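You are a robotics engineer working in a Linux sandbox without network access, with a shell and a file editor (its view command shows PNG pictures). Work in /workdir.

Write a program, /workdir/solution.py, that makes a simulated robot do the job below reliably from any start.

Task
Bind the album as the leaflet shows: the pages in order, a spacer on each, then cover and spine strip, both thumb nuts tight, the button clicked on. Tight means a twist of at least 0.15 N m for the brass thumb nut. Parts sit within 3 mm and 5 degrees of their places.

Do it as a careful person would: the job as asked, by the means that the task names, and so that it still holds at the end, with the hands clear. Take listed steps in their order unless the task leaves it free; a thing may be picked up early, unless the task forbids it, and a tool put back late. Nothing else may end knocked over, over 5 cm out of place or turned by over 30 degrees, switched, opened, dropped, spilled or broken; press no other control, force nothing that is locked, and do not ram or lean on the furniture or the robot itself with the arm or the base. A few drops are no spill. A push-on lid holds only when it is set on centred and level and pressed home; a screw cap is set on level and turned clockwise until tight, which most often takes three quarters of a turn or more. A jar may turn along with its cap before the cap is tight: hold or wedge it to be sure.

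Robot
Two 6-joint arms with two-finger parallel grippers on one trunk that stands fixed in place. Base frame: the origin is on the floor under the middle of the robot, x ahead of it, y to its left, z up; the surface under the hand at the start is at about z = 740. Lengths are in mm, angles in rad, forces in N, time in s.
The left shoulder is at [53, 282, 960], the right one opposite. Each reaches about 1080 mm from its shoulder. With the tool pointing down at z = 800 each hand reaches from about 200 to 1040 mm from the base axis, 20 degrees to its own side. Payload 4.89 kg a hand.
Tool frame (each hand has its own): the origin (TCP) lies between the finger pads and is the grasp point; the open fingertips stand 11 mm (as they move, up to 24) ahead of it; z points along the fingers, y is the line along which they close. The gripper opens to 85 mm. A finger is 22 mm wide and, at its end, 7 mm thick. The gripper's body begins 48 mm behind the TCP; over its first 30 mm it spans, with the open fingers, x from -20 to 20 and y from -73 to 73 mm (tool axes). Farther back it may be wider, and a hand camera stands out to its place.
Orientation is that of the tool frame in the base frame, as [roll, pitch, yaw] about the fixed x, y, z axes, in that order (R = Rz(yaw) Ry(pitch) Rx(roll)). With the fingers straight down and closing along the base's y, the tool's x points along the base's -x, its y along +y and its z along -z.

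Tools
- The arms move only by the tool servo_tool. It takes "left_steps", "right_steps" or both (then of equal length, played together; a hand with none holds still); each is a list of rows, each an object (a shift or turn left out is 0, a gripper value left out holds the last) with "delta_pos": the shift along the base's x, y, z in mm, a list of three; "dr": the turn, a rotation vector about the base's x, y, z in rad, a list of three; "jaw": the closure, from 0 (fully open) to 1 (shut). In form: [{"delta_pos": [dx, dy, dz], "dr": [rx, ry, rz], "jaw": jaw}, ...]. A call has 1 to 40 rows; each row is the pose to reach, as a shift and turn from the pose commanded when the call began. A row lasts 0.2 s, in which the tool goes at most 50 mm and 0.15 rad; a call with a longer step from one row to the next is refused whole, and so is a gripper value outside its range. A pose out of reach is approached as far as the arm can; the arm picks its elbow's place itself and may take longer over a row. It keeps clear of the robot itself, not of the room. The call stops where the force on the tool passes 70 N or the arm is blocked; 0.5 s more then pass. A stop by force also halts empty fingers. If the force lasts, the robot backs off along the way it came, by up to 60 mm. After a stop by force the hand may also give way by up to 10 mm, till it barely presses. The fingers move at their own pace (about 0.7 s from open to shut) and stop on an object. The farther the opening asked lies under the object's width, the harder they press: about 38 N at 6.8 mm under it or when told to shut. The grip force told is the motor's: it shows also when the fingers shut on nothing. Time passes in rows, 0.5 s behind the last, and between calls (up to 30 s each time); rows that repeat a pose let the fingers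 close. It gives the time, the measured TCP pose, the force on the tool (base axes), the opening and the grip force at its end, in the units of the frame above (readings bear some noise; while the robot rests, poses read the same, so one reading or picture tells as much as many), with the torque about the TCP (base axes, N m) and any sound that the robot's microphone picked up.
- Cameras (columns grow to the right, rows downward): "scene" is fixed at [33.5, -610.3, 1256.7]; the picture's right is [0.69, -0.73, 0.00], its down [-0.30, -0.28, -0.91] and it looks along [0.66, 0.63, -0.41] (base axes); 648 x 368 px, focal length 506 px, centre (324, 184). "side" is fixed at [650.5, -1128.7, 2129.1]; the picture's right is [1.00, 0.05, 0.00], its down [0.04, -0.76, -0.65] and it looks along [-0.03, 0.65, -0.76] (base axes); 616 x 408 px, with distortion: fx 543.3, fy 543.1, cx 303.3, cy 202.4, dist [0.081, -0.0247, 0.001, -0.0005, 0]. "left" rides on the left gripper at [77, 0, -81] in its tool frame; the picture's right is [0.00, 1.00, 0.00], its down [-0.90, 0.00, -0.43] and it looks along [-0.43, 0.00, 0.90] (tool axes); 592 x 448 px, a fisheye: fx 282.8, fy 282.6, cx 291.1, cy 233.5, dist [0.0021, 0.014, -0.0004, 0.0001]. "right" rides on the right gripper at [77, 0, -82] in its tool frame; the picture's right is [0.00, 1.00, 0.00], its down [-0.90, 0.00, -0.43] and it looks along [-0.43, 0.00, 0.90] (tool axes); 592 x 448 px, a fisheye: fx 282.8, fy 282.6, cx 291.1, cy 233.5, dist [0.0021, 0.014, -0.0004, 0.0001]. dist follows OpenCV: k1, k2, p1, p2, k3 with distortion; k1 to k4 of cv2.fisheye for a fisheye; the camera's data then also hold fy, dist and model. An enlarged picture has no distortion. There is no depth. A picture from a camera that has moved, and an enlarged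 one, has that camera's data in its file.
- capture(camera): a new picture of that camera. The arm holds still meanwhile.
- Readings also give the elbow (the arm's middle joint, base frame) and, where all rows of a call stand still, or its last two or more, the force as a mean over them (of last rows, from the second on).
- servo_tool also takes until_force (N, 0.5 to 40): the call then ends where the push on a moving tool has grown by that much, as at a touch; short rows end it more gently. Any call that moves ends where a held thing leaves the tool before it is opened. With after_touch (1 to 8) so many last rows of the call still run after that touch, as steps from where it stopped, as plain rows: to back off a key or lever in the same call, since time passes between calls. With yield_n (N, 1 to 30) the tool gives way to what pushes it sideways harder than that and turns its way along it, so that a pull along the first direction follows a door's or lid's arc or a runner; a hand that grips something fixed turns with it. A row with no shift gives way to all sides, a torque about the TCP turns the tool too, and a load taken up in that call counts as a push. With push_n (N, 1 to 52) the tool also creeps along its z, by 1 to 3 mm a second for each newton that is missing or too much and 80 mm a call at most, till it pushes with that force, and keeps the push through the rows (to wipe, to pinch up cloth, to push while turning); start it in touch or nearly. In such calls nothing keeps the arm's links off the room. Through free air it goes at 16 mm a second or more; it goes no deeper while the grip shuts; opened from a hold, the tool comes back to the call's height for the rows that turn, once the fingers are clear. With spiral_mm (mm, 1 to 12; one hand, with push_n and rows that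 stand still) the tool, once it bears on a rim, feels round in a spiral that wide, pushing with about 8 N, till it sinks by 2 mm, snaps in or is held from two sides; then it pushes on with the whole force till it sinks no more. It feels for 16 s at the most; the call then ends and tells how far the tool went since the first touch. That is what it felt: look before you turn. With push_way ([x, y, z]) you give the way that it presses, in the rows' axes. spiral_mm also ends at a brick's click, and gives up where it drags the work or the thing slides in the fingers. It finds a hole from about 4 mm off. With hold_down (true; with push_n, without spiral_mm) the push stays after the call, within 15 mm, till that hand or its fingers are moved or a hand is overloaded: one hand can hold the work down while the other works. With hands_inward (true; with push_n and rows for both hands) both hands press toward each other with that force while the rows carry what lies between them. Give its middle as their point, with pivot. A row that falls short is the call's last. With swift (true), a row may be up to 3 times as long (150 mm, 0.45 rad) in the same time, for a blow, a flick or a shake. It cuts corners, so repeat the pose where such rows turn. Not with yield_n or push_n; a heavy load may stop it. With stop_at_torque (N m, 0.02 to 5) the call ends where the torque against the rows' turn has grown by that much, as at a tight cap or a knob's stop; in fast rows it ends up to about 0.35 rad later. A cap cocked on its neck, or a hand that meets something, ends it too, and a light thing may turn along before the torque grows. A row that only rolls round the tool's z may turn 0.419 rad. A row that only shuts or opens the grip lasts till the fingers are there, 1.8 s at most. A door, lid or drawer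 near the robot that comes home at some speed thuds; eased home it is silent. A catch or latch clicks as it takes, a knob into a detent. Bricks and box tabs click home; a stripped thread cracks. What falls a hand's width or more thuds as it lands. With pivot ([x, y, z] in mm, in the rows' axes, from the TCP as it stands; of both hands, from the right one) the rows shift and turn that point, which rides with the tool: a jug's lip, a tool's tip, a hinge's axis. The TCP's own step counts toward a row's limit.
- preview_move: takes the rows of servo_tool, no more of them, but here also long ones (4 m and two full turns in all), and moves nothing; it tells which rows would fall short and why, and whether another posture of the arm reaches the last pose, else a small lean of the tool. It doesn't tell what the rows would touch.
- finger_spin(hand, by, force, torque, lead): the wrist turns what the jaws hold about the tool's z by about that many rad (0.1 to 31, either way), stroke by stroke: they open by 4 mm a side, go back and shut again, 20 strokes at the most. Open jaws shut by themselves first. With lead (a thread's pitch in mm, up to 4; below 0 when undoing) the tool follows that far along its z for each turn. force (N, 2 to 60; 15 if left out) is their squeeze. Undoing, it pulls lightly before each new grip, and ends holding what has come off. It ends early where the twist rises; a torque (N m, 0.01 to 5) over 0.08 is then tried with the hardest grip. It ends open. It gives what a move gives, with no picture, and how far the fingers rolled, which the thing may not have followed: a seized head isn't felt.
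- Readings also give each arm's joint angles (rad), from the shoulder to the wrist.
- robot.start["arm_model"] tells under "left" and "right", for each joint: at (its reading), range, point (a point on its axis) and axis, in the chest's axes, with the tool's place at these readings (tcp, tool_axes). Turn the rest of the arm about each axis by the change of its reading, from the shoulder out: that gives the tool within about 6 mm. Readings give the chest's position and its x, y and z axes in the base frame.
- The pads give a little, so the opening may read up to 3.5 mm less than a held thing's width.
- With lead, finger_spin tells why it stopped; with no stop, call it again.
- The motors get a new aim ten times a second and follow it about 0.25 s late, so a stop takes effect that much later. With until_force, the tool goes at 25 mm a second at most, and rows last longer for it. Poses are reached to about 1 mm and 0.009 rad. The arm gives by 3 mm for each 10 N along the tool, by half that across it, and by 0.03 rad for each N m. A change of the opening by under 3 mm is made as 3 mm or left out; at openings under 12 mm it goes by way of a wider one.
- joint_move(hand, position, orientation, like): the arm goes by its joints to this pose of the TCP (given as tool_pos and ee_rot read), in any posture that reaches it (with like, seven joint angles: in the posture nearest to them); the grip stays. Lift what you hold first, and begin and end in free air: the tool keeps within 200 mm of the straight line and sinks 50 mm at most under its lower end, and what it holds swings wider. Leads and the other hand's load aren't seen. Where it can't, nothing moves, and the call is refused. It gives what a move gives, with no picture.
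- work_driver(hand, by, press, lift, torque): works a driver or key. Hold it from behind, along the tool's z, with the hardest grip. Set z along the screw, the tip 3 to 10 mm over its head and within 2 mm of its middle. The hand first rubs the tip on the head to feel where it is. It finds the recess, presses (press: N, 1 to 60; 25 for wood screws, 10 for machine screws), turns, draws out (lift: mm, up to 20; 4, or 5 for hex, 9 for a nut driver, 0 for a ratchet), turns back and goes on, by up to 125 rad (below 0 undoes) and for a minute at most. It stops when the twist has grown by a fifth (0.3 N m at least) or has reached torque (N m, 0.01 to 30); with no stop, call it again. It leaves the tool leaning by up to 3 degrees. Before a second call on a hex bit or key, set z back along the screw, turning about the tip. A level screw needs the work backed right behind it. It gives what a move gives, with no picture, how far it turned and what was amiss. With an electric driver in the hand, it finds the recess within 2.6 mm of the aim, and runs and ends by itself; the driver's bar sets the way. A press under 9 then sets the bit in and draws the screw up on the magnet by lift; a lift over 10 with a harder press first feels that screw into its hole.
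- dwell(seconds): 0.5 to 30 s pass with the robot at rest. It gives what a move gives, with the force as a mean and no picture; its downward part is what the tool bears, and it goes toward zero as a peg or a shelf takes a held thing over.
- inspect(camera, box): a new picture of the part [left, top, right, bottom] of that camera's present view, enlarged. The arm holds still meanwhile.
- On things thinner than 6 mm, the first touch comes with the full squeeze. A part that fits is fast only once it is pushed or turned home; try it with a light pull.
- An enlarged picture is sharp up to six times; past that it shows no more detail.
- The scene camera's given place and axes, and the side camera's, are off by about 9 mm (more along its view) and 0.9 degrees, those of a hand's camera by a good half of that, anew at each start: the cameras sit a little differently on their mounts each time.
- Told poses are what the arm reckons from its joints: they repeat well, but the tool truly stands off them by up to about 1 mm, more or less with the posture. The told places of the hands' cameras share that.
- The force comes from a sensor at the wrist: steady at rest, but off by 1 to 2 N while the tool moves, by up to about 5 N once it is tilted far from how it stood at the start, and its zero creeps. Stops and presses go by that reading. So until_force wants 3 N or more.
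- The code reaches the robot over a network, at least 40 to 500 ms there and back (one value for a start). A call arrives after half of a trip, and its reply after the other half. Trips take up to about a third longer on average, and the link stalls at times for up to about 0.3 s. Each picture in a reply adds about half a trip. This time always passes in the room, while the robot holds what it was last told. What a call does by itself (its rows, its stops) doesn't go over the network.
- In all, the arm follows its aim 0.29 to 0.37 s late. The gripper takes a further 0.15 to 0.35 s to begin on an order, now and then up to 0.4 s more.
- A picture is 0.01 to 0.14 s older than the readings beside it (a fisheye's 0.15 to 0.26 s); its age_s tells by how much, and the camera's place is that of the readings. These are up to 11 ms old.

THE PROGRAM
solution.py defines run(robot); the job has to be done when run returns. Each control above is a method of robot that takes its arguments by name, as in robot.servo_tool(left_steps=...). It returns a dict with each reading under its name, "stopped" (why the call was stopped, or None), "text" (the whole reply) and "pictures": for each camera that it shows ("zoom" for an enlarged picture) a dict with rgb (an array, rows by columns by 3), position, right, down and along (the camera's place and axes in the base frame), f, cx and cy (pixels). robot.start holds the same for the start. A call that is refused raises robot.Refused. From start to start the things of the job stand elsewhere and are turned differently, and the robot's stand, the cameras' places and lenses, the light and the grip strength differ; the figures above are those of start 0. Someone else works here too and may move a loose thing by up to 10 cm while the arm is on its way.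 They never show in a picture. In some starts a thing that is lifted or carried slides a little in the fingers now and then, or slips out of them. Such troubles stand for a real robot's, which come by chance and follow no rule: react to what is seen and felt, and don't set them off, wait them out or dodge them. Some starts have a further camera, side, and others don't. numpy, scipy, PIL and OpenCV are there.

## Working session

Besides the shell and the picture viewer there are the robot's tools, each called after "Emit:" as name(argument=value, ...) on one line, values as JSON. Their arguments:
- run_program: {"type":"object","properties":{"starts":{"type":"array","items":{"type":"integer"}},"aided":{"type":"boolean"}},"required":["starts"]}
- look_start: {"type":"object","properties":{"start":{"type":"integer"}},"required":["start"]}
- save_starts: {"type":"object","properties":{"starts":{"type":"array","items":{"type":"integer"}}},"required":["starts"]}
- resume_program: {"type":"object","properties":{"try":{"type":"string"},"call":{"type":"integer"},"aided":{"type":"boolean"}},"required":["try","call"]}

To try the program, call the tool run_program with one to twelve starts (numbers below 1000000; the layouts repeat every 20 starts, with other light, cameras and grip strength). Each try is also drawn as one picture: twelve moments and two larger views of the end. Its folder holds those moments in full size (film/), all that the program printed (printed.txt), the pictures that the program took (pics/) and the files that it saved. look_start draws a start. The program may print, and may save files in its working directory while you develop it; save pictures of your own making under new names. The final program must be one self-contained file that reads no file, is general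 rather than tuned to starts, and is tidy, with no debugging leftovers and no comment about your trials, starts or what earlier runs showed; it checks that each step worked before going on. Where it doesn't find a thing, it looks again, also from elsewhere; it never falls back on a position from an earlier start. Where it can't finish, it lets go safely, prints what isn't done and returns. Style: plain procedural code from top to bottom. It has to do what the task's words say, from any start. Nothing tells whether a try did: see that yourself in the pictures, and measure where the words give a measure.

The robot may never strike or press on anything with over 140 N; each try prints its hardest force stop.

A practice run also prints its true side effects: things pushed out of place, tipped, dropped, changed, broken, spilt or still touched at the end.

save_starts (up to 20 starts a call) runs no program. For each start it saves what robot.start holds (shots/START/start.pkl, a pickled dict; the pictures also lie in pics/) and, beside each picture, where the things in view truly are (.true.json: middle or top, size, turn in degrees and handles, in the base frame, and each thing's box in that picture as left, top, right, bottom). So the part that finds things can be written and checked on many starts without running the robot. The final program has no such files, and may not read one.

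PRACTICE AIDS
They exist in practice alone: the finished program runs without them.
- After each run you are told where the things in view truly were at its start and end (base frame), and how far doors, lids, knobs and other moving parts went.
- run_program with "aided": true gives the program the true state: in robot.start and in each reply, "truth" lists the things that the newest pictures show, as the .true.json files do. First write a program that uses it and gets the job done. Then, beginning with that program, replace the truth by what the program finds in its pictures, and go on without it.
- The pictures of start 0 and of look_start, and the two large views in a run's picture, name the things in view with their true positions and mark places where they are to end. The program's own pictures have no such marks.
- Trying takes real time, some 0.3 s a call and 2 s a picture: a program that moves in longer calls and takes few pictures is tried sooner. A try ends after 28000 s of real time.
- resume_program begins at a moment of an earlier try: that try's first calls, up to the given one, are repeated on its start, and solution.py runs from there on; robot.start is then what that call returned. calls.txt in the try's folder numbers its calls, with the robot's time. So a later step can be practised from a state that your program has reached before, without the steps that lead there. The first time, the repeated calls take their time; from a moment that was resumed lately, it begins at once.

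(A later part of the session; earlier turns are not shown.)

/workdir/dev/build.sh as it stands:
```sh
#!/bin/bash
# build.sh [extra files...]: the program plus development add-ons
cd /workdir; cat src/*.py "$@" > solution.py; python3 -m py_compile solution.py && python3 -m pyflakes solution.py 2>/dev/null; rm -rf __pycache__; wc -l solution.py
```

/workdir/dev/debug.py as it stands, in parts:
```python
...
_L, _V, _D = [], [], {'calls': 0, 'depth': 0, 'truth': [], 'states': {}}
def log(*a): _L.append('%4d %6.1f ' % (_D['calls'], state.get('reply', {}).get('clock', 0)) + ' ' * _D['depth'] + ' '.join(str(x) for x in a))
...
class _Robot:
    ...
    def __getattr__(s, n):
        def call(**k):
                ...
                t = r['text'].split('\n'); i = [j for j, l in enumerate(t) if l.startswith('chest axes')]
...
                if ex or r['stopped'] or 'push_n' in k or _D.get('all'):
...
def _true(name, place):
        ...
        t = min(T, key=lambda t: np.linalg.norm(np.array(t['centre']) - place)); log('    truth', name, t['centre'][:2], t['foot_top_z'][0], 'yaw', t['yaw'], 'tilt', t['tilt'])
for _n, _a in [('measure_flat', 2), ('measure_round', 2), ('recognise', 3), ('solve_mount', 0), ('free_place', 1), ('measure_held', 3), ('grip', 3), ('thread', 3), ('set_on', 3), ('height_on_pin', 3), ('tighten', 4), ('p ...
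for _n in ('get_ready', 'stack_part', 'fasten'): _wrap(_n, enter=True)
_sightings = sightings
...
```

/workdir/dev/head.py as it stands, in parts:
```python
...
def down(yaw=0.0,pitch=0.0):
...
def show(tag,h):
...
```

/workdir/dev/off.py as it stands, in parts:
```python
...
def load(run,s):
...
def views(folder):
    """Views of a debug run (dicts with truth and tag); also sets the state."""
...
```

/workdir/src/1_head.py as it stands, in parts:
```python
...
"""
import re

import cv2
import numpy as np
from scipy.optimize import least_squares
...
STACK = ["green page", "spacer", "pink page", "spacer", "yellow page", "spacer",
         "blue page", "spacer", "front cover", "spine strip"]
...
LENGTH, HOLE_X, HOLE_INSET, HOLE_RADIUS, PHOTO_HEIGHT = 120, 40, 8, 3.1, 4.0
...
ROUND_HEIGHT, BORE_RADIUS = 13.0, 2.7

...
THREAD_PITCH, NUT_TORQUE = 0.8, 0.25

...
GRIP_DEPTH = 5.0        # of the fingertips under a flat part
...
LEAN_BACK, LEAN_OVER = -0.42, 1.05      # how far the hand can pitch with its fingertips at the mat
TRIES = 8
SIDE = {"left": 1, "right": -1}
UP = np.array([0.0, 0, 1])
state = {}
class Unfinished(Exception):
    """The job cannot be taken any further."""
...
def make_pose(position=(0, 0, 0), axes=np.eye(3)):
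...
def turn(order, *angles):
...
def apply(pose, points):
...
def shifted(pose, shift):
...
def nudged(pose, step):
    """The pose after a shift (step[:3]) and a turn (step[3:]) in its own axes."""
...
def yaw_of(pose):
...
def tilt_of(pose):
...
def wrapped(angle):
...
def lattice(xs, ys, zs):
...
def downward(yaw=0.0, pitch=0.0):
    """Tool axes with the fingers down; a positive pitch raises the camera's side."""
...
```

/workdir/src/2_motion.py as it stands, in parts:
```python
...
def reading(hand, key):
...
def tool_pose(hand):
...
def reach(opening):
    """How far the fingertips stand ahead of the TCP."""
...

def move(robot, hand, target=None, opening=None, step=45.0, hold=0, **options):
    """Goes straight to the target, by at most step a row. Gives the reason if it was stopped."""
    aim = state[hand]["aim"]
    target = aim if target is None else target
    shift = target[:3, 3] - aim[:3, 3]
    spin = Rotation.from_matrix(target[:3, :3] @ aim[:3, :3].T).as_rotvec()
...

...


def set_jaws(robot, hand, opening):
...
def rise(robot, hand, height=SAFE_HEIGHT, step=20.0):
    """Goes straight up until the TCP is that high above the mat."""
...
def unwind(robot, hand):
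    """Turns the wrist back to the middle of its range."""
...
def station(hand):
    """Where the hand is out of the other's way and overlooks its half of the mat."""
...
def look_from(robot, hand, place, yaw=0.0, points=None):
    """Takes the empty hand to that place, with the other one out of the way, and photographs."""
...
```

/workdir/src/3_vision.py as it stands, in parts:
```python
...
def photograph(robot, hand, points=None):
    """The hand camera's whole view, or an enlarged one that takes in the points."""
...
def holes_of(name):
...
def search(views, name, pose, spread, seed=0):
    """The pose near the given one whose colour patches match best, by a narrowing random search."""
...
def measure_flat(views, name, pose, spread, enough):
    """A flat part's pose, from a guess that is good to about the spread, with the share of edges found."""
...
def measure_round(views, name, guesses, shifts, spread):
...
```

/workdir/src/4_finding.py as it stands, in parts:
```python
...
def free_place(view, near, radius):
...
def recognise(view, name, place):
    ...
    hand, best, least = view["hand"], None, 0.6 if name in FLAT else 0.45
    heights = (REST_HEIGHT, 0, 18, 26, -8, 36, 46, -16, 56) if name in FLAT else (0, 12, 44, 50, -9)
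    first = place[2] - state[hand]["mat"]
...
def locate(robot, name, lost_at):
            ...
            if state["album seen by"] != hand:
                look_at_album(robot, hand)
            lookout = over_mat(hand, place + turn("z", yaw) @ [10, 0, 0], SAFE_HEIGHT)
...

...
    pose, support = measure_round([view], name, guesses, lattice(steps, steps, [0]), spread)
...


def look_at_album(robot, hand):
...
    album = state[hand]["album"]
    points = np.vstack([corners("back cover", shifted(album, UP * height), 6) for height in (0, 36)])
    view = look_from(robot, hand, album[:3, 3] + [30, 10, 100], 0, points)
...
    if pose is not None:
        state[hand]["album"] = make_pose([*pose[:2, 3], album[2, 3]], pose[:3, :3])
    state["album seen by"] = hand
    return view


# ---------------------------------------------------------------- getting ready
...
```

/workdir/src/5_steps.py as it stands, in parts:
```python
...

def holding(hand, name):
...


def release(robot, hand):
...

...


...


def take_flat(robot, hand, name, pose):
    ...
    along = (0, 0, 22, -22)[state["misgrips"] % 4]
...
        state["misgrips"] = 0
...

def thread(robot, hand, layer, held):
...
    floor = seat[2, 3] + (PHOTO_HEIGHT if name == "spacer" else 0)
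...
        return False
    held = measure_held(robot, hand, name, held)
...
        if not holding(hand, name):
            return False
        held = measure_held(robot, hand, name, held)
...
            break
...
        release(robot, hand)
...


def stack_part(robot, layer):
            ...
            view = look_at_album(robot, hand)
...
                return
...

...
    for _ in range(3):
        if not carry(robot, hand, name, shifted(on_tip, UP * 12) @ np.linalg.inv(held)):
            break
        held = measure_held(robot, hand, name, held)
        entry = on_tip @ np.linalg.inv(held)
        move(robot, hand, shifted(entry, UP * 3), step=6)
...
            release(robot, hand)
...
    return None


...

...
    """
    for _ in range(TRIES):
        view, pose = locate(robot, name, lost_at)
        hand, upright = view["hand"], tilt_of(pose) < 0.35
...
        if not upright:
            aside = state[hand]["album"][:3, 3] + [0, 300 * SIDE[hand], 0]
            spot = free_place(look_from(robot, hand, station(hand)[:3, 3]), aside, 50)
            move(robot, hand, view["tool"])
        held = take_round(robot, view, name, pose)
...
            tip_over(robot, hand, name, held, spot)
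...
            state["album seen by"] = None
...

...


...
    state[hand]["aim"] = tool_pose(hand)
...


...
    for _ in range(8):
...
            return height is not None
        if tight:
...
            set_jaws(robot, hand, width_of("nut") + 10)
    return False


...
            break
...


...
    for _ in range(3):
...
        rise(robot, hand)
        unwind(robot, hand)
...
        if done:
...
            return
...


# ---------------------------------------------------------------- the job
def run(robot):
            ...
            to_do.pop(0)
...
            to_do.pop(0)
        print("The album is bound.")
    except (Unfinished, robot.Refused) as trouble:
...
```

View /tmp/a.png

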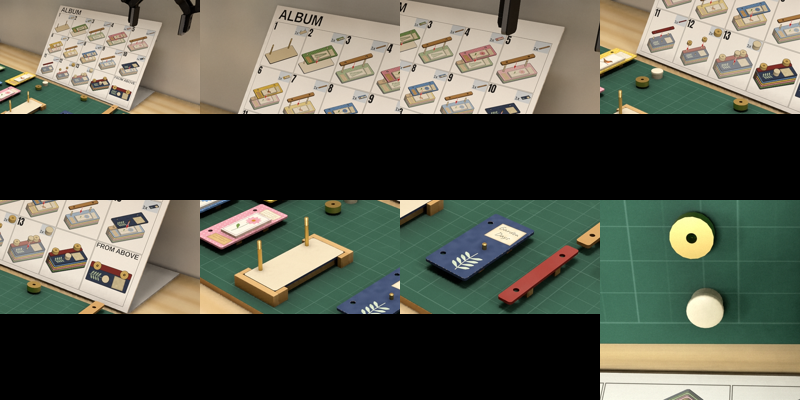

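```bash
cd /workdir; cat > dev/edit.py <<'E'
import re
def sub(f,a,b,n=1):
    p='/workdir/src/'+f if '/' not in f else '/workdir/'+f; s=open(p).read()
    assert s.count(a)>=1 and (n==0 or s.count(a)==n),(f,a,s.count(a)); open(p,'w').write(s.replace(a,b))
def func(f,name,new):
    p='/workdir/src/'+f; s=open(p).read()
    m=re.search(r'^def %s\(.*?(?=^\n\n\S|\Z)'%name,s,re.S|re.M); assert m,name
    s=s[:m.start()]+new.strip('\n')+'\n'+s[m.end():] if new else s[:m.start()]+s[m.end():].lstrip('\n')
    open(p,'w').write(s)
E
python3 - <<'E'
exec(open('/workdir/dev/edit.py').read())
sub('1_head.py','''# The tips of the posts on the back cover and of the stud on the front cover.
PINS = {"posts": np.array([[-40.0, 19, 43], [40, 19, 43]]), "stud": np.array([[-5.0, -8, 10]])}
''','''# The tips of the posts and of the front cover's stud, in the back cover's frame, and the ones
# that the album is measured by as the nuts cover them.
FIRST_POST, SECOND_POST, STUD = np.array([[40, 19, 43], [-40, 19, 43], [-5, -8, 38.6]])
PINS = {"posts": [FIRST_POST, SECOND_POST], "second post": [SECOND_POST], "stud": [STUD]}
# How far under its pin's tip the underside of a round part is when that is home.
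HOME_DEPTH = {"nut": 8.4, "button": 7.0}
''')
sub('1_head.py','OPEN, SQUEEZE = 85.0, 6.0','OPEN, SQUEEZE = 85.0, 8.0')
sub('2_motion.py','''**options)

    # Rows''','''**options)
    for sound in re.findall(r"\\b(snap|click|pop)\\b", " ".join(re.findall(r"heard:.*", state["reply"]["text"]))):
        state["clicked"] = sound != "pop"

    # Rows''')
sub('1_head.py','import cv2\n','import re\n\nimport cv2\n')
func('4_finding.py','measure_pins','''
def measure_pins(view, name, guesses, margin):
    """The album's pose by those of its pins, or None if they don't show."""
    steps = np.arange(-margin, margin + 0.1, 0.3)
    both = len(PINS[name]) > 1
    spread = [2, 2, 0.7, 1e-3, 1e-3, 0.02] if both else [2, 2, 0.01, 1e-3, 1e-3, 1e-3]
    pose, support = measure_round([view], name, guesses, lattice(steps, steps, [0]), spread)
    return make_pose(pose[:3, 3], turn("z", yaw_of(pose))) if support > (0.7 if both else 0.55) else None
''')
func('4_finding.py','look_at_album','''
def look_at_album(robot, hand):
    """Photographs the album and notes where this hand sees it now: it has play in its jig."""
    album = state[hand]["album"]
    points = np.vstack([corners("back cover", shifted(album, UP * height), 6) for height in (0, 36)])
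    view = look_from(robot, hand, album[:3, 3] + [30, 10, 100], 0, points)
    pose = measure_pins(view, list(PINS)[len(state["bound nuts"])], [album], 4)
    if pose is not None:
        state[hand]["album"] = make_pose([*pose[:2, 3], album[2, 3]], pose[:3, :3])
    state["album seen by"] = hand
    return view
''')
sub('4_finding.py','else (0, 12, 44, -9)','else (0, 12, 44, 50, -9)')
func('5_steps.py','holding','''
def holding(hand, name):
    return reading(hand, "grip_force") > 6 and -6 < reading(hand, "width") - width_of(name) < 2.5
''')
sub('5_steps.py','''    grasp = pose @ make_pose([along, 0, reach(width) - GRIP_DEPTH], downward())
    if grip(robot, hand, name, pose, grasp, GRIP_DEPTH + thickness):''','''    # One that hangs on the posts is taken with the very tips, which can then lead it all the way down.
    depth = 1.0 if is_on_posts(name, pose, state[hand]["album"]) else GRIP_DEPTH
    grasp = pose @ make_pose([along, 0, reach(width) - depth], downward())
    if grip(robot, hand, name, pose, grasp, depth + thickness):''')
func('5_steps.py','is_seated','''
def is_on_posts(name, pose, album):
    """Tells whether a flat part at that pose has a post through each of its holes."""
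    gaps = apply(np.linalg.inv(album) @ pose, holes_of(name) * [1, 1, 0])[:, None] - PINS["posts"]
    return ((np.linalg.norm(gaps[..., :2], axis=2) < 3) & (gaps[..., 2] < -2.5)).any(1).all()


def is_seated(hand, layer, pose):
    """Tells whether the stack's part of that number lies all the way down on the posts."""
    name = STACK[layer]
    above = (apply(pose, holes_of(name)) - apply(seat_of(hand, layer), holes_of(name)))[:, 2]
    return is_on_posts(name, pose, state[hand]["album"]) and above.max() < (3.5 if name == "spacer" else 2.2)
''')
func('5_steps.py','thread','''
def thread(robot, hand, layer, held):
    """Leads the held part down the posts and lets it go there. Tells whether it did."""
    name, seat, album = STACK[layer], seat_of(hand, layer), state[hand]["album"]
    floor = seat[2, 3] + (PHOTO_HEIGHT if name == "spacer" else 0)
    height = apply(album, FIRST_POST)[2] - seat[2, 3]
    if not carry(robot, hand, name, shifted(seat, UP * (height + 14)) @ np.linalg.inv(held)):
        return False
    held = measure_held(robot, hand, name, held)
    # A hole that is off centre catches on a post's tip, or on the shoulder under its thread.
    for miss in [(0, 0), (0, 0), (-0.6, 0), (0.6, 0), (0, 0.6), (0, -0.6), (-1, 0), (1, 0)]:
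        goal = shifted(seat, [*miss, 0]) @ np.linalg.inv(held)
        last = max(0, floor + reach(width_of(name)) - goal[2, 3]) + 1
        move(robot, hand, shifted(goal, UP * (height + 4)), step=6)
        caught = move(robot, hand, shifted(goal, UP * last), step=2.5, until_force=4)
        if not holding(hand, name):
            return False
        held = measure_held(robot, hand, name, held)
        pose = tool_pose(hand) @ held
        height = pose[2, 3] - seat[2, 3]
        if is_on_posts(name, pose, album) and not (caught and height > last + 2):
            break
    if is_on_posts(name, pose, album):
        release(robot, hand)
    return is_on_posts(name, pose, album)
''')
sub('5_steps.py','is_seated(name, pose, seat_of(hand, layer))','is_seated(hand, layer, pose)')
sub('5_steps.py','''            seat = seat_of(hand, layer)
            pose, support = measure_flat([view], name, seat, [1.5, 1.5, 2, 0.02, 0.02, 0.02], 0.7)
            if support > 0.55 and is_seated(name, pose, seat):''','''            pose, support = measure_flat([view], name, seat_of(hand, layer), [1.5, 1.5, 2, 0.02, 0.02, 0.02], 0.7)
            if support > 0.65 and is_seated(hand, layer, pose):''')
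for n in ('fetch_round','nut_seat','find_stud'): func('5_steps.py',n,'')
func('5_steps.py','set_on','''
def set_on(robot, hand, name, held, tip):
    """Lowers the held part over a pin's tip and lets it go. Gives the place of its underside, or None."""
    # The button is set on with the pads along the spine, so that they keep clear of the strip.
    across = wrapped(2 * yaw_of(state[hand]["album"])) / 2 - SIDE[hand] * np.pi / 2
    on_tip = make_pose(tip, turn("z", across if name == "button" else 0))
    for _ in range(3):
        if not carry(robot, hand, name, shifted(on_tip, UP * 12) @ np.linalg.inv(held)):
            break
        held = measure_held(robot, hand, name, held)
        entry = on_tip @ np.linalg.inv(held)
        move(robot, hand, shifted(entry, UP * 3), step=6)
        move(robot, hand, shifted(entry, UP * -6), step=1.5, until_force=4)
        if holding(hand, name) and reading(hand, "tool_pos")[2] > entry[2, 3] - 2.5:
            move(robot, hand, hold=4, push_n=6, spiral_mm=2.5)
        if holding(hand, name) and reading(hand, "tool_pos")[2] < entry[2, 3] - 2.5:
            release(robot, hand)
            return np.array([*tip[:2], (tool_pose(hand) @ held)[2, 3]])
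    return None


def put_on_pin(robot, name, pin, lost_at):
    """Gets a nut or the button onto its pin, after standing it upright if need be.

    Gives the open hand that is left over it, and the place of the part's underside.
    """
    for _ in range(TRIES):
        view, pose = locate(robot, name, lost_at)
        hand, upright = view["hand"], tilt_of(pose) < 0.35
        tip = apply(state[hand]["album"], pin)
        if upright and np.linalg.norm((pose[:3, 3] - tip)[:2]) < 3:
            return hand, np.array([*tip[:2], pose[2, 3]])
        if not upright:
            aside = state[hand]["album"][:3, 3] + [0, 300 * SIDE[hand], 0]
            spot = free_place(look_from(robot, hand, station(hand)[:3, 3]), aside, 50)
            move(robot, hand, view["tool"])
        held = take_round(robot, view, name, pose)
        if held is not None and not upright:
            tip_over(robot, hand, name, held, spot)
        elif held is not None:
            state["album seen by"] = None
            place = set_on(robot, hand, name, held, tip)
            if place is not None:
                return hand, place
        lost_at = reading(hand, "tool_pos")
        let_go(robot, hand)
        unwind(robot, hand)
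    raise Unfinished(f"the {name} cannot be set in its place")
''')
func('5_steps.py','height_on_pin','''
def height_on_pin(robot, hand, name, home):
    """How far above its home the nut or button stands on its pin, or None if it isn't there."""
    view = photograph(robot, hand, corners(name, make_pose(home + UP * 3), 10))
    shifts = lattice(np.arange(-1.2, 1.3, 0.6), np.arange(-1.2, 1.3, 0.6), np.arange(-2, 10, 0.5))
    pose, support = measure_round([view], name, [make_pose(home)], shifts, [0.3, 0.3, 2, 0.01, 0.01, 0.01])
    return pose[2, 3] - home[2] if support > 0.5 else None
''')
func('5_steps.py','tighten','''
def spin(robot, hand, angle, torque):
    """Turns the nut between the fingers. Tells whether the twist rose to that torque."""
    state["reply"] = robot.finger_spin(hand=hand, by=angle, torque=torque, lead=float(np.sign(angle)) * THREAD_PITCH)
    state[hand]["aim"] = tool_pose(hand)
    return "torque asked for" in (state["reply"]["stopped"] or "")


def tighten(robot, hand, home, height):
    """Screws down the nut that stands that high above its home. Tells whether it ends tight and down."""
    for _ in range(8):
        place = home + UP * (max(height, 0) + 3 + reach(width_of("nut")))
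        grasp = make_pose(place, downward(yaw_of(state[hand]["aim"])))
        if np.linalg.norm((grasp - state[hand]["aim"])[:3, 3]) > 10:
            move(robot, hand, shifted(grasp, UP * 20), width_of("nut") + 10, step=20, hold=3)
        move(robot, hand, grasp, step=4, until_force=6)
        tight = spin(robot, hand, 31, NUT_TORQUE)
        height = height_on_pin(robot, hand, "nut", home)
        if height is None or tight and height < 2.5:
            return height is not None
        if tight:
            # It binds before it is down: back it off and start it anew.
            spin(robot, hand, -6, 4 * NUT_TORQUE)
            set_jaws(robot, hand, width_of("nut") + 10)
    return False
''')
func('5_steps.py','fit_nut','''
def press_on(robot, hand, home, height):
    """Presses the button with the shut fingers, harder and harder until it clicks. Tells whether it is home."""
    axes = downward(yaw_of(state[hand]["aim"]))
    touch = make_pose(home + UP * (height + ROUND_HEIGHT + reach(0)), axes)
    move(robot, hand, shifted(touch, UP * 8), step=15)
    set_jaws(robot, hand, 0)
    move(robot, hand, shifted(touch, UP * -8), step=2, until_force=4)
    for force in (12, 25, 38, 52):
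        move(robot, hand, hold=6, push_n=force)
        if state["clicked"]:
            break
    move(robot, hand, shifted(touch, UP * 8), step=10)
    move(robot, hand, opening=50, hold=5)
    height = height_on_pin(robot, hand, "button", home)
    return height is not None and height < (3 if state["clicked"] else 1)
''')
func('5_steps.py','press_home','')
func('5_steps.py','fit_button','''
def fasten(robot, name, pin):
    """Puts a nut on its post and tightens it, or the button on the stud and presses it on."""
    lost_at, state["clicked"] = None, False
    for _ in range(3):
        hand, place = put_on_pin(robot, name, pin, lost_at)
        home = apply(state[hand]["album"], pin) - UP * HOME_DEPTH[name]
        done = (tighten if name == "nut" else press_on)(robot, hand, home, place[2] - home[2])
        rise(robot, hand)
        unwind(robot, hand)
        state["album seen by"], lost_at = None, home
        if done:
            state["bound nuts"] += [home] if name == "nut" else []
            return
    raise Unfinished(f"the {name} does not go home")
''')
sub('5_steps.py','''        for post in range(2):
            fit_nut(robot, post)
            to_do.pop(0)
        fit_button(robot)
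''','''        for name, pin in [("nut", FIRST_POST), ("nut", SECOND_POST), ("button", STUD)]:
            fasten(robot, name, pin)
            to_do.pop(0)
''')
sub('dev/debug.py',"('tighten', 4), ('find_stud', 0), ('press_home', 0)","('tighten', 4), ('press_on', 4)")
sub('dev/debug.py',"'fit_nut', 'fit_button'","'fasten'")
sub('dev/debug.py',"ex = [l[:110] for l in t[:i[0]] if 'heard' in l] + [l[:110 if 'changed by as' not in l else 30] for l in t[i[0] + 1:]]","ex = [l[:110] for l in t[:i[0]] if 'heard' in l] + [l[:130 if 'changed by as' not in l else 17] for l in t[i[0] + 1:]]")
E
cat > dev/mkresume.py <<'E'
"""mkresume.py RUN CALL > addon: restores the state of that moment; follow with a `def job(robot)`."""
import sys,pickle,base64,zlib,glob
d=pickle.load(open(glob.glob(f'/workdir/runs/{sys.argv[1]}/views.pkl')[0],'rb'))
k=max(c for c in d['states'] if c<=int(sys.argv[2]))
print(f'''
import base64 as _b, zlib as _z
def _run(robot):
    state.update(_pk.loads(_z.decompress(_b.b64decode({base64.b64encode(zlib.compress(d['states'][k]))!r}))))
    state['reply'] = robot.start
    for h in SIDE: state[h]['aim'] = tool_pose(h)
    job(robot)
''')
E
python3 dev/mkresume.py 008_start1 364 > /tmp/res.py; cat >> /tmp/res.py <<'E'
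def job(robot):
    fasten(robot,'button',STUD)
    h='left'; _D['all']=True
    home=apply(state[h]['album'],FIRST_POST)-UP*8.4; home=state['bound nuts'][1]
    g=make_pose(home+UP*(3+24.3),downward())
    move(robot,h,shifted(g,UP*25),33,hold=3); move(robot,h,g,step=4); set_jaws(robot,h,10); move(robot,h,hold=3)
    log('T',reading(h,'wrist_torque')*1000)
    for sgn,n in ((1,8),(-1,12)):
        for k in range(n):
            move(robot,h,nudged(state[h]['aim'],[0,0,0,0,0,0.04*sgn]),hold=3); log('yaw',round(yaw_of(tool_pose(h)),3),'T',reading(h,'wrist_torque')*1000)
    set_jaws(robot,h,33); rise(robot,h)
E
dev/build.sh dev/debug.py /tmp/res.py
```

```text
1203 solution.py
```

Emit:
resume_program(try="008_start1", call=364, aided=true)

```text
start 1: the program ran to its end; ended at 878 s after 56 calls; force stops 0; side effects: none; picture: runs/009_start1/film.png
truly, at the start (base frame, mm): green album page middle [683.0, 295.0, 762.0], turned -90.0 degrees; kraft spacer middle [683.0, -280.0, 761.0], turned -90.0 degrees; pink album page middle [578.0, 95.0, 762.0], turned -90.0 degrees; kraft spacer middle [683.0, -327.0, 761.0], turned -90.0 degrees; yellow album page middle [711.0, 145.0, 762.0], turned -90.0 degrees; kraft spacer middle [683.0, -374.0, 761.0], turned -90.0 degrees; blue album page middle [578.0, 195.0, 762.0], turned -90.0 degrees; kraft spacer middle [711.0, -233.0, 761.0], turned -90.0 degrees; album front cover middle [578.0, -155.0, 764.0], turned -90.0 degrees; red spine strip middle [578.0, -230.0, 760.0], turned -90.0 degrees; brass thumb nut middle [745.0, 45.0, 755.0], turned -15.0 degrees; brass thumb nut middle [718.0, 86.0, 755.0], turned -10.0 degrees; ivory cover button middle [610.0, 41.0, 755.0], turned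 -19.0 degrees; album back cover middle [553.0, -30.0, 783.0], turned -90.0 degrees; album project board middle [623.0, -30.0, 752.0], turned -90.0 degrees; album leaflet middle [899.0, 15.0, 873.0], turned -91.0 degrees
truly, at the end (base frame, mm): green album page middle [553.0, -30.0, 767.0], turned -89.0 degrees; kraft spacer middle [553.0, -11.0, 768.0], turned -89.0 degrees; pink album page middle [553.0, -30.0, 774.0], turned -89.0 degrees; kraft spacer middle [554.0, -11.0, 781.0], turned -89.0 degrees; yellow album page middle [553.0, -30.0, 780.0], turned -89.0 degrees; kraft spacer middle [553.0, -11.0, 775.0], turned -89.0 degrees; blue album page middle [553.0, -30.0, 787.0], turned -89.0 degrees; kraft spacer middle [553.0, -10.0, 788.0], turned -89.0 degrees; album front cover middle [554.0, -29.0, 795.0], turned -89.0 degrees; red spine strip middle [553.0, -11.0, 794.0], turned -89.0 degrees; brass thumb nut middle [593.0, -10.0, 802.0], turned -58.0 degrees; brass thumb nut middle [513.0, -11.0, 802.0], turned -53.0 degrees; ivory cover button middle [549.0, -37.0, 799.0], turned -153.0 degrees; album back cover middle [553.0, -30.0, 783.0], turned -89.0 degrees; album project board middle [623.0, -30.0, 752.0], turned -90.0 degrees; album leaflet middle [899.0, 15.0, 873.0], turned -91.0 degrees
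  56  878.0 END real 255 s, cpu 2 s ; retries: []
```

```bash
cd /workdir; f=$(ls -d runs/* | tail -1); grep -v "servo_tool left {} " $f/log.txt | cut -c1-200
```

```text
   0  791.2 >> fasten  button [-5.  -8.  38.6]
   2  793.9  sightings v0 button 0.99@610,41,749 0.72@462,-92,749 0.67@614,-58,749
   4  795.3  sightings v1 button 0.69@507,-5,749 0.68@761,-603,749 0.66@665,-603,749 0.66@795,-603,749
   6  797.9  measure_round (v2) stud = (<[554.04 -29.91 760.95] [-0. 0. 0.1]>,0.81)
   8  799.5   measure_round (v3) button = (<[609.73 40.68 748.36] [-0.6 1.2 -0. ]>,0.84)
   8  799.5   measure_round (v3) button = (<[604.04 40.46 775.23] [178.7 3.6 180. ]>,0.46)
   8  799.5   measure_round (v3) button = (<[586.3 36.86 801.97] [-0.7 78.4 12. ]>,0.35)
   8  799.5   measure_round (v3) button = (<[583.21 41.93 807.66] [ 0.8 77.9 -0.1]>,0.37)
   8  799.5   measure_round (v3) button = (<[613.21 41.84 740.72] [ 2.8 -1.9 -0.1]>,0.49)
   8  799.5  recognise v3 button [610.6 41.1 749. ] = <[609.73 40.68 748.36] [-0.6 1.2 -0. ]>
   8  799.5      truth button [610.0, 41.0] 749.0 yaw -19.0 tilt 0
  14  809.9  grip left button = True
  18  816.7    measure_round (v5) button = (<[549.08 -37.95 811.27] [ 0.1 -0.8 -89.7]>,0.89)
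  18  816.7   measure_held left button = <[ 0.05 0.1 26.94] [180. -0.5 180. ]>
  21  821.9  set_on left button = [549.1 -37.9 793.7]
  24  824.8     * servo_tool left {'until_force': 4} [549.2, -38.5, 831.1] F [0.4, -1.3, 0.6] w 0.0 33.6 ['stopped in row 7 ']
  25  826.7     * servo_tool left {'push_n': 12} [549.3, -38.6, 829.6] F [-2.1, 1.0, 10.8] w 0.0 34.4 ['heard: snap']
  28  832.1    measure_round (v6) button = (<[548.98 -38.4 791.62] [ 0.1 -0. -0. ]>,0.86)
  28  832.1   height_on_pin left button = -0.92
  28  832.1  press_on left [549.1 -37.9 792.5] 1.12 = True
  34  845.8 T [180.  90.  80.]
  35  847.2 yaw -0.034 T [100. -40. 200.]
  36  848.7 yaw -0.077 T [150. -30. 130.]
  37  850.2 yaw -0.114 T [210. 110. 150.]
  38  851.6 yaw -0.156 T [180.  40. 160.]
  39  853.1 yaw -0.189 T [110. 130. 210.]
  40  854.6 yaw -0.231 T [ 70.  60. 170.]
  41  856.0 yaw -0.271 T [150.  30. 170.]
  42  857.5 yaw -0.313 T [100.  20. 200.]
  43  859.0 yaw -0.28 T [220. 130. -30.]
  44  860.4 yaw -0.24 T [160.  80. -20.]
  45  861.9 yaw -0.201 T [210. 160. -10.]
  46  863.4 yaw -0.161 T [180. 150. -20.]
  47  864.8 yaw -0.117 T [200. 200. -10.]
  48  866.3 yaw -0.084 T [260.  80.   0.]
  49  867.8 yaw -0.041 T [200.  80.   0.]
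  50  869.2 yaw 0.002 T [200.  70. -20.]
  51  870.7 yaw 0.039 T [120. 110. -10.]
  52  872.1 yaw 0.082 T [150.  40.   0.]
  53  873.6 yaw 0.119 T [230.  20.  10.]
  54  875.1 yaw 0.165 T [230. 130.   0.]
  56  878.0 END real 255 s, cpu 2 s
```

```bash
cd /workdir; python3 dev/mkresume.py 008_start1 364 > /tmp/res.py; cat >> /tmp/res.py <<'E'
def job(robot):
    h='left'
    def tr(home):
        photograph(robot,h); _true('nut',home)
    def T(tag):
        log(tag,'yaw',round(yaw_of(tool_pose(h)),3),'T',reading(h,'wrist_torque')*1000,'F',reading(h,'wrist_force'),reading(h,'width'),reading(h,'grip_force'))
        return reading(h,'wrist_torque')[2]
    home=state['bound nuts'][1]
    g=make_pose(home+UP*(3+24.3),downward(2.2))
    move(robot,h,shifted(g,UP*25),33,hold=3); move(robot,h,g,step=4,hold=3); t0=T('open'); tr(home); set_jaws(robot,h,10); move(robot,h,hold=3); T('shut')
    for k in range(24):
        move(robot,h,nudged(state[h]['aim'],[0,0,0,0,0,0.2]),hold=3); t=T('')
        if k%4==3: tr(home)
        if t-t0>0.6: break
    tr(home)
    set_jaws(robot,h,33); T('open'); rise(robot,h); unwind(robot,h)
    home=state['bound nuts'][0]
    g=make_pose(home+UP*(3+24.3),downward())
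    move(robot,h,shifted(g,UP*25),33,hold=3); move(robot,h,g,step=4,hold=3); tr(home)
    for q in (0.25,0.4):
        spin(robot,h,31,q); tr(home)
    rise(robot,h)
E
dev/build.sh dev/debug.py /tmp/res.py
```

```text
1214 solution.py
```

Emit:
resume_program(try="008_start1", call=364, aided=true)

```text
start 1: the program ran to its end; ended at 831 s after 45 calls; force stops 0; side effects: none; picture: runs/010_start1/film.png
truly, at the start (base frame, mm): green album page middle [683.0, 295.0, 762.0], turned -90.0 degrees; kraft spacer middle [683.0, -280.0, 761.0], turned -90.0 degrees; pink album page middle [578.0, 95.0, 762.0], turned -90.0 degrees; kraft spacer middle [683.0, -327.0, 761.0], turned -90.0 degrees; yellow album page middle [711.0, 145.0, 762.0], turned -90.0 degrees; kraft spacer middle [683.0, -374.0, 761.0], turned -90.0 degrees; blue album page middle [578.0, 195.0, 762.0], turned -90.0 degrees; kraft spacer middle [711.0, -233.0, 761.0], turned -90.0 degrees; album front cover middle [578.0, -155.0, 764.0], turned -90.0 degrees; red spine strip middle [578.0, -230.0, 760.0], turned -90.0 degrees; brass thumb nut middle [745.0, 45.0, 755.0], turned -15.0 degrees; brass thumb nut middle [718.0, 86.0, 755.0], turned -10.0 degrees; ivory cover button middle [610.0, 41.0, 755.0], turned -19.0 degrees; album back cover middle [553.0, -30.0, 783.0], turned -90.0 degrees; album project board middle [623.0, -30.0, 752.0], turned -90.0 degrees; album leaflet middle [899.0, 15.0, 873.0], turned -91.0 degrees
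truly, at the end (base frame, mm): green album page middle [554.0, -30.0, 767.0], turned -90.0 degrees; pink album page middle [553.0, -31.0, 774.0], turned -90.0 degrees; kraft spacer middle [554.0, -11.0, 781.0], turned -90.0 degrees; yellow album page middle [554.0, -30.0, 780.0], turned -90.0 degrees; blue album page middle [553.0, -30.0, 786.0], turned -90.0 degrees; album front cover middle [554.0, -30.0, 795.0], turned -90.0 degrees; red spine strip middle [554.0, -12.0, 794.0], turned -89.0 degrees; brass thumb nut middle [594.0, -11.0, 802.0], turned -67.0 degrees; brass thumb nut middle [514.0, -12.0, 802.0], turned -54.0 degrees; ivory cover button middle [610.0, 41.0, 755.0], turned -19.0 degrees; album back cover middle [554.0, -30.0, 783.0], turned -90.0 degrees; album project board middle [623.0, -30.0, 752.0], turned -90.0 degrees; album leaflet middle [899.0, 15.0, 873.0], turned -91.0 degrees
  45  831.3 END real 49 s, cpu 1 s ; retries: []
```

```bash
cd /workdir; f=$(ls -d runs/* | tail -1); cut -c1-250 $f/log.txt
```

```text
   2  796.6 open yaw 2.737 T [180. 110.  30.] F [ 0.8 -0.8 -0.4] 32.4 0.1
   3  796.6     truth nut [594.0, -11.0] 795.0 yaw -67.0 tilt 0
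   5  800.2 shut yaw 2.737 T [190. 110.  30.] F [ 0.8 -0.9 -0.7] 10.5 0.1
   6  801.1  yaw 2.737 T [160.  90.  20.] F [ 0.6 -0.7 -0.8] 10.5 0.0
   7  801.9  yaw 2.737 T [160. 100.  30.] F [ 0.6 -0.7 -0.5] 10.5 0.1
   8  802.8  yaw 2.728 T [150.  60.  30.] F [ 0.5 -0.9 -0.7] 10.5 0.0
   9  803.6  yaw 2.728 T [120. 140.  20.] F [ 0.9 -0.7 -0.1] 10.5 0.0
  10  803.6     truth nut [594.0, -11.0] 795.0 yaw -67.0 tilt 0
  11  804.6  yaw 2.72 T [ 80. 100.  30.] F [ 0.8 -0.3 -1.3] 10.5 0.1
  12  805.5  yaw 2.72 T [120. 150.  30.] F [ 1.  -0.5 -0.7] 10.5 0.1
  13  806.4  yaw 2.72 T [140. 110.  30.] F [ 0.8 -0.7 -1. ] 10.5 0.0
  14  807.2  yaw 2.719 T [170. 170.  40.] F [ 1.  -0.8 -0.5] 10.5 0.1
  15  807.2     truth nut [594.0, -11.0] 795.0 yaw -67.0 tilt 0
  16  808.2  yaw 2.71 T [120. 120.  30.] F [ 0.7 -0.5 -0.6] 10.5 0.0
  17  809.0  yaw 2.71 T [ 80. 150.  30.] F [ 1.1 -0.2 -0.3] 10.5 0.0
  18  809.9  yaw 2.701 T [180. 110.  30.] F [ 0.7 -1.  -0.8] 10.5 0.0
  19  810.8  yaw 2.701 T [160.  70.  40.] F [ 0.5 -0.9 -0.6] 10.5 0.1
  20  810.8     truth nut [594.0, -11.0] 795.0 yaw -67.0 tilt 0
  21  811.8  yaw 2.701 T [190.  70.  50.] F [ 0.4 -1.1 -1.1] 10.5 0.0
  22  812.6  yaw 2.692 T [140.  80.  50.] F [ 0.6 -0.6 -0.6] 10.5 0.1
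  23  813.5  yaw 2.693 T [100.  60.  50.] F [ 0.3 -0.4 -0.6] 10.5 0.1
  24  814.4  yaw 2.691 T [ 90. 150.  40.] F [ 1.  -0.3 -0.4] 10.5 0.0
  25  814.4     truth nut [594.0, -11.0] 795.0 yaw -67.0 tilt 0
  26  815.3  yaw 2.684 T [60. 70. 50.] F [ 0.5 -0.3 -0.3] 10.5 0.0
  27  816.2  yaw 2.682 T [140.  60.  30.] F [ 0.5 -0.7 -0.3] 10.5 0.0
  28  817.1  yaw 2.684 T [130.  70.  40.] F [ 0.6 -0.6 -0.3] 10.5 0.0
  29  817.9  yaw 2.674 T [200. 110.  40.] F [ 0.7 -1.  -0.5] 10.5 0.1
  30  817.9     truth nut [594.0, -11.0] 795.0 yaw -67.0 tilt 0
  31  818.9  yaw 2.675 T [190. -20.  40.] F [-0.1 -0.9 -0.6] 10.5 0.1
  32  819.8  yaw 2.675 T [180.  50.  30.] F [ 0.4 -0.9 -0.6] 10.5 0.0
  33  820.6  yaw 2.666 T [170.  70.  30.] F [ 0.6 -0.7 -0.7] 10.5 0.1
  34  821.5  yaw 2.666 T [170.  50.  20.] F [ 0.3 -0.8 -0.9] 10.5 0.0
  35  821.5     truth nut [594.0, -11.0] 795.0 yaw -67.0 tilt 0
  36  821.5     truth nut [594.0, -11.0] 795.0 yaw -67.0 tilt 0
  37  823.5 open yaw 2.666 T [160.  70.  30.] F [ 0.5 -0.7 -0.6] 33.3 0.0
  41  826.1     truth nut [514.0, -12.0] 795.0 yaw -54.0 tilt 0
  42  826.1   * finger_spin left {'by': 31, 'torque': 0.25, 'lead': 0.8} [576.0, -41.0, 847.5] F [0.7, -0.5, -0.6] w 0.0 31.8 ['fingers rolled: 0.0', 'strokes: 0', 'stopped: the jaws are shut, and hold nothing']
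  43  829.0     truth nut [514.0, -12.0] 795.0 yaw -54.0 tilt 0
  44  829.0   * finger_spin left {'by': 31, 'torque': 0.4, 'lead': 0.8} [576.0, -41.0, 847.5] F [0.6, -0.8, -0.6] w 0.0 32.3 ['fingers rolled: 0.0', 'strokes: 0', 'stopped: the jaws are shut, and hold nothing']
  45  831.3     truth nut [514.0, -12.0] 795.0 yaw -54.0 tilt 0
  45  831.3 END real 49 s, cpu 1 s
```

```bash
cd /workdir; python3 dev/mkresume.py 008_start1 364 > /tmp/res.py; cat >> /tmp/res.py <<'E'
def job(robot):
    h='left'
    def txt(): log([l for l in state['reply']['text'].split('\n') if not l.startswith(('right','chest','truth','left_wrist','left_elbow','left_grip'))])
    txt()
    home=state['bound nuts'][1]
    g=make_pose(home+UP*(3+24.3),downward(2.2))
    move(robot,h,shifted(g,UP*25),33,hold=3); txt()
E
dev/build.sh dev/debug.py /tmp/res.py
```

```text
1199 solution.py
```

Emit:
resume_program(try="008_start1", call=364)

```text
start 1: the program ran to its end; ended at 796 s after 1 calls; force stops 0; side effects: none; picture: runs/011_start1/film.png
truly, at the start (base frame, mm): green album page middle [683.0, 295.0, 762.0], turned -90.0 degrees; kraft spacer middle [683.0, -280.0, 761.0], turned -90.0 degrees; pink album page middle [578.0, 95.0, 762.0], turned -90.0 degrees; kraft spacer middle [683.0, -327.0, 761.0], turned -90.0 degrees; yellow album page middle [711.0, 145.0, 762.0], turned -90.0 degrees; kraft spacer middle [683.0, -374.0, 761.0], turned -90.0 degrees; blue album page middle [578.0, 195.0, 762.0], turned -90.0 degrees; kraft spacer middle [711.0, -233.0, 761.0], turned -90.0 degrees; album front cover middle [578.0, -155.0, 764.0], turned -90.0 degrees; red spine strip middle [578.0, -230.0, 760.0], turned -90.0 degrees; brass thumb nut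 middle [745.0, 45.0, 755.0], turned -15.0 degrees; brass thumb nut middle [718.0, 86.0, 755.0], turned -10.0 degrees; ivory cover button middle [610.0, 41.0, 755.0], turned -19.0 degrees; album back cover middle [553.0, -30.0, 783.0], turned -90.0 degrees; album project board middle [623.0, -30.0, 752.0], turned -90.0 degrees; album leaflet middle [899.0, 15.0, 873.0], turned -91.0 degrees
truly, at the end (base frame, mm): green album page middle [554.0, -30.0, 767.0], turned -90.0 degrees; kraft spacer middle [554.0, -12.0, 768.0], turned -90.0 degrees; pink album page middle [553.0, -31.0, 774.0], turned -90.0 degrees; kraft spacer middle [554.0, -11.0, 781.0], turned -90.0 degrees; yellow album page middle [554.0, -30.0, 780.0], turned -90.0 degrees; kraft spacer middle [554.0, -11.0, 775.0], turned -90.0 degrees; blue album page middle [553.0, -30.0, 786.0], turned -90.0 degrees; kraft spacer middle [554.0, -11.0, 788.0], turned -90.0 degrees; album front cover middle [554.0, -30.0, 795.0], turned -90.0 degrees; red spine strip middle [554.0, -12.0, 794.0], turned -89.0 degrees; brass thumb nut middle [594.0, -11.0, 802.0], turned -67.0 degrees; brass thumb nut middle [514.0, -12.0, 802.0], turned -54.0 degrees; ivory cover button middle [610.0, 41.0, 755.0], turned -19.0 degrees; album back cover middle [554.0, -30.0, 783.0], turned -90.0 degrees; album project board middle [623.0, -30.0, 752.0], turned -90.0 degrees; album leaflet middle [899.0, 15.0, 873.0], turned -91.0 degrees
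   1  795.7 END real 4 s, cpu 0 s ; retries: []
```

```bash
cd /workdir; f=$(ls -d runs/* | tail -1); cut -c1-900 $f/log.txt
```

```text
   0  791.2 ['clock: 791.2', 'left_tool_pos: [593.6, -11.1, 848.9]', 'left_ee_rot: [-3.138, 0.014, 2.086]', 'left_width: 32.4', 'left_joint angles: [0.48, 0.611, 0.0, 1.55, 2.171, 1.56, -0.576]', "left joints allow a turn about the tool's z of: [2.443, -3.491]"]
   1  795.7 ['clock: 795.7', 'left_tool_pos: [593.3, -11.9, 848.2]', 'left_ee_rot: [3.133, 0.007, -0.398]', 'left_width: 32.4', 'left_joint angles: [0.482, 0.62, 0.0, 1.534, 2.147, 1.562, -3.058]', 'left hand out of reach, approached as far as the arm can: row 19 (row 19: joint 6 at its end (1 is at the shoulder); short by 1.0 mm and 0.122 rad)', "left joints allow a turn about the tool's z of: [0.0, -6.109]"]
   1  795.7 END real 4 s, cpu 0 s
```

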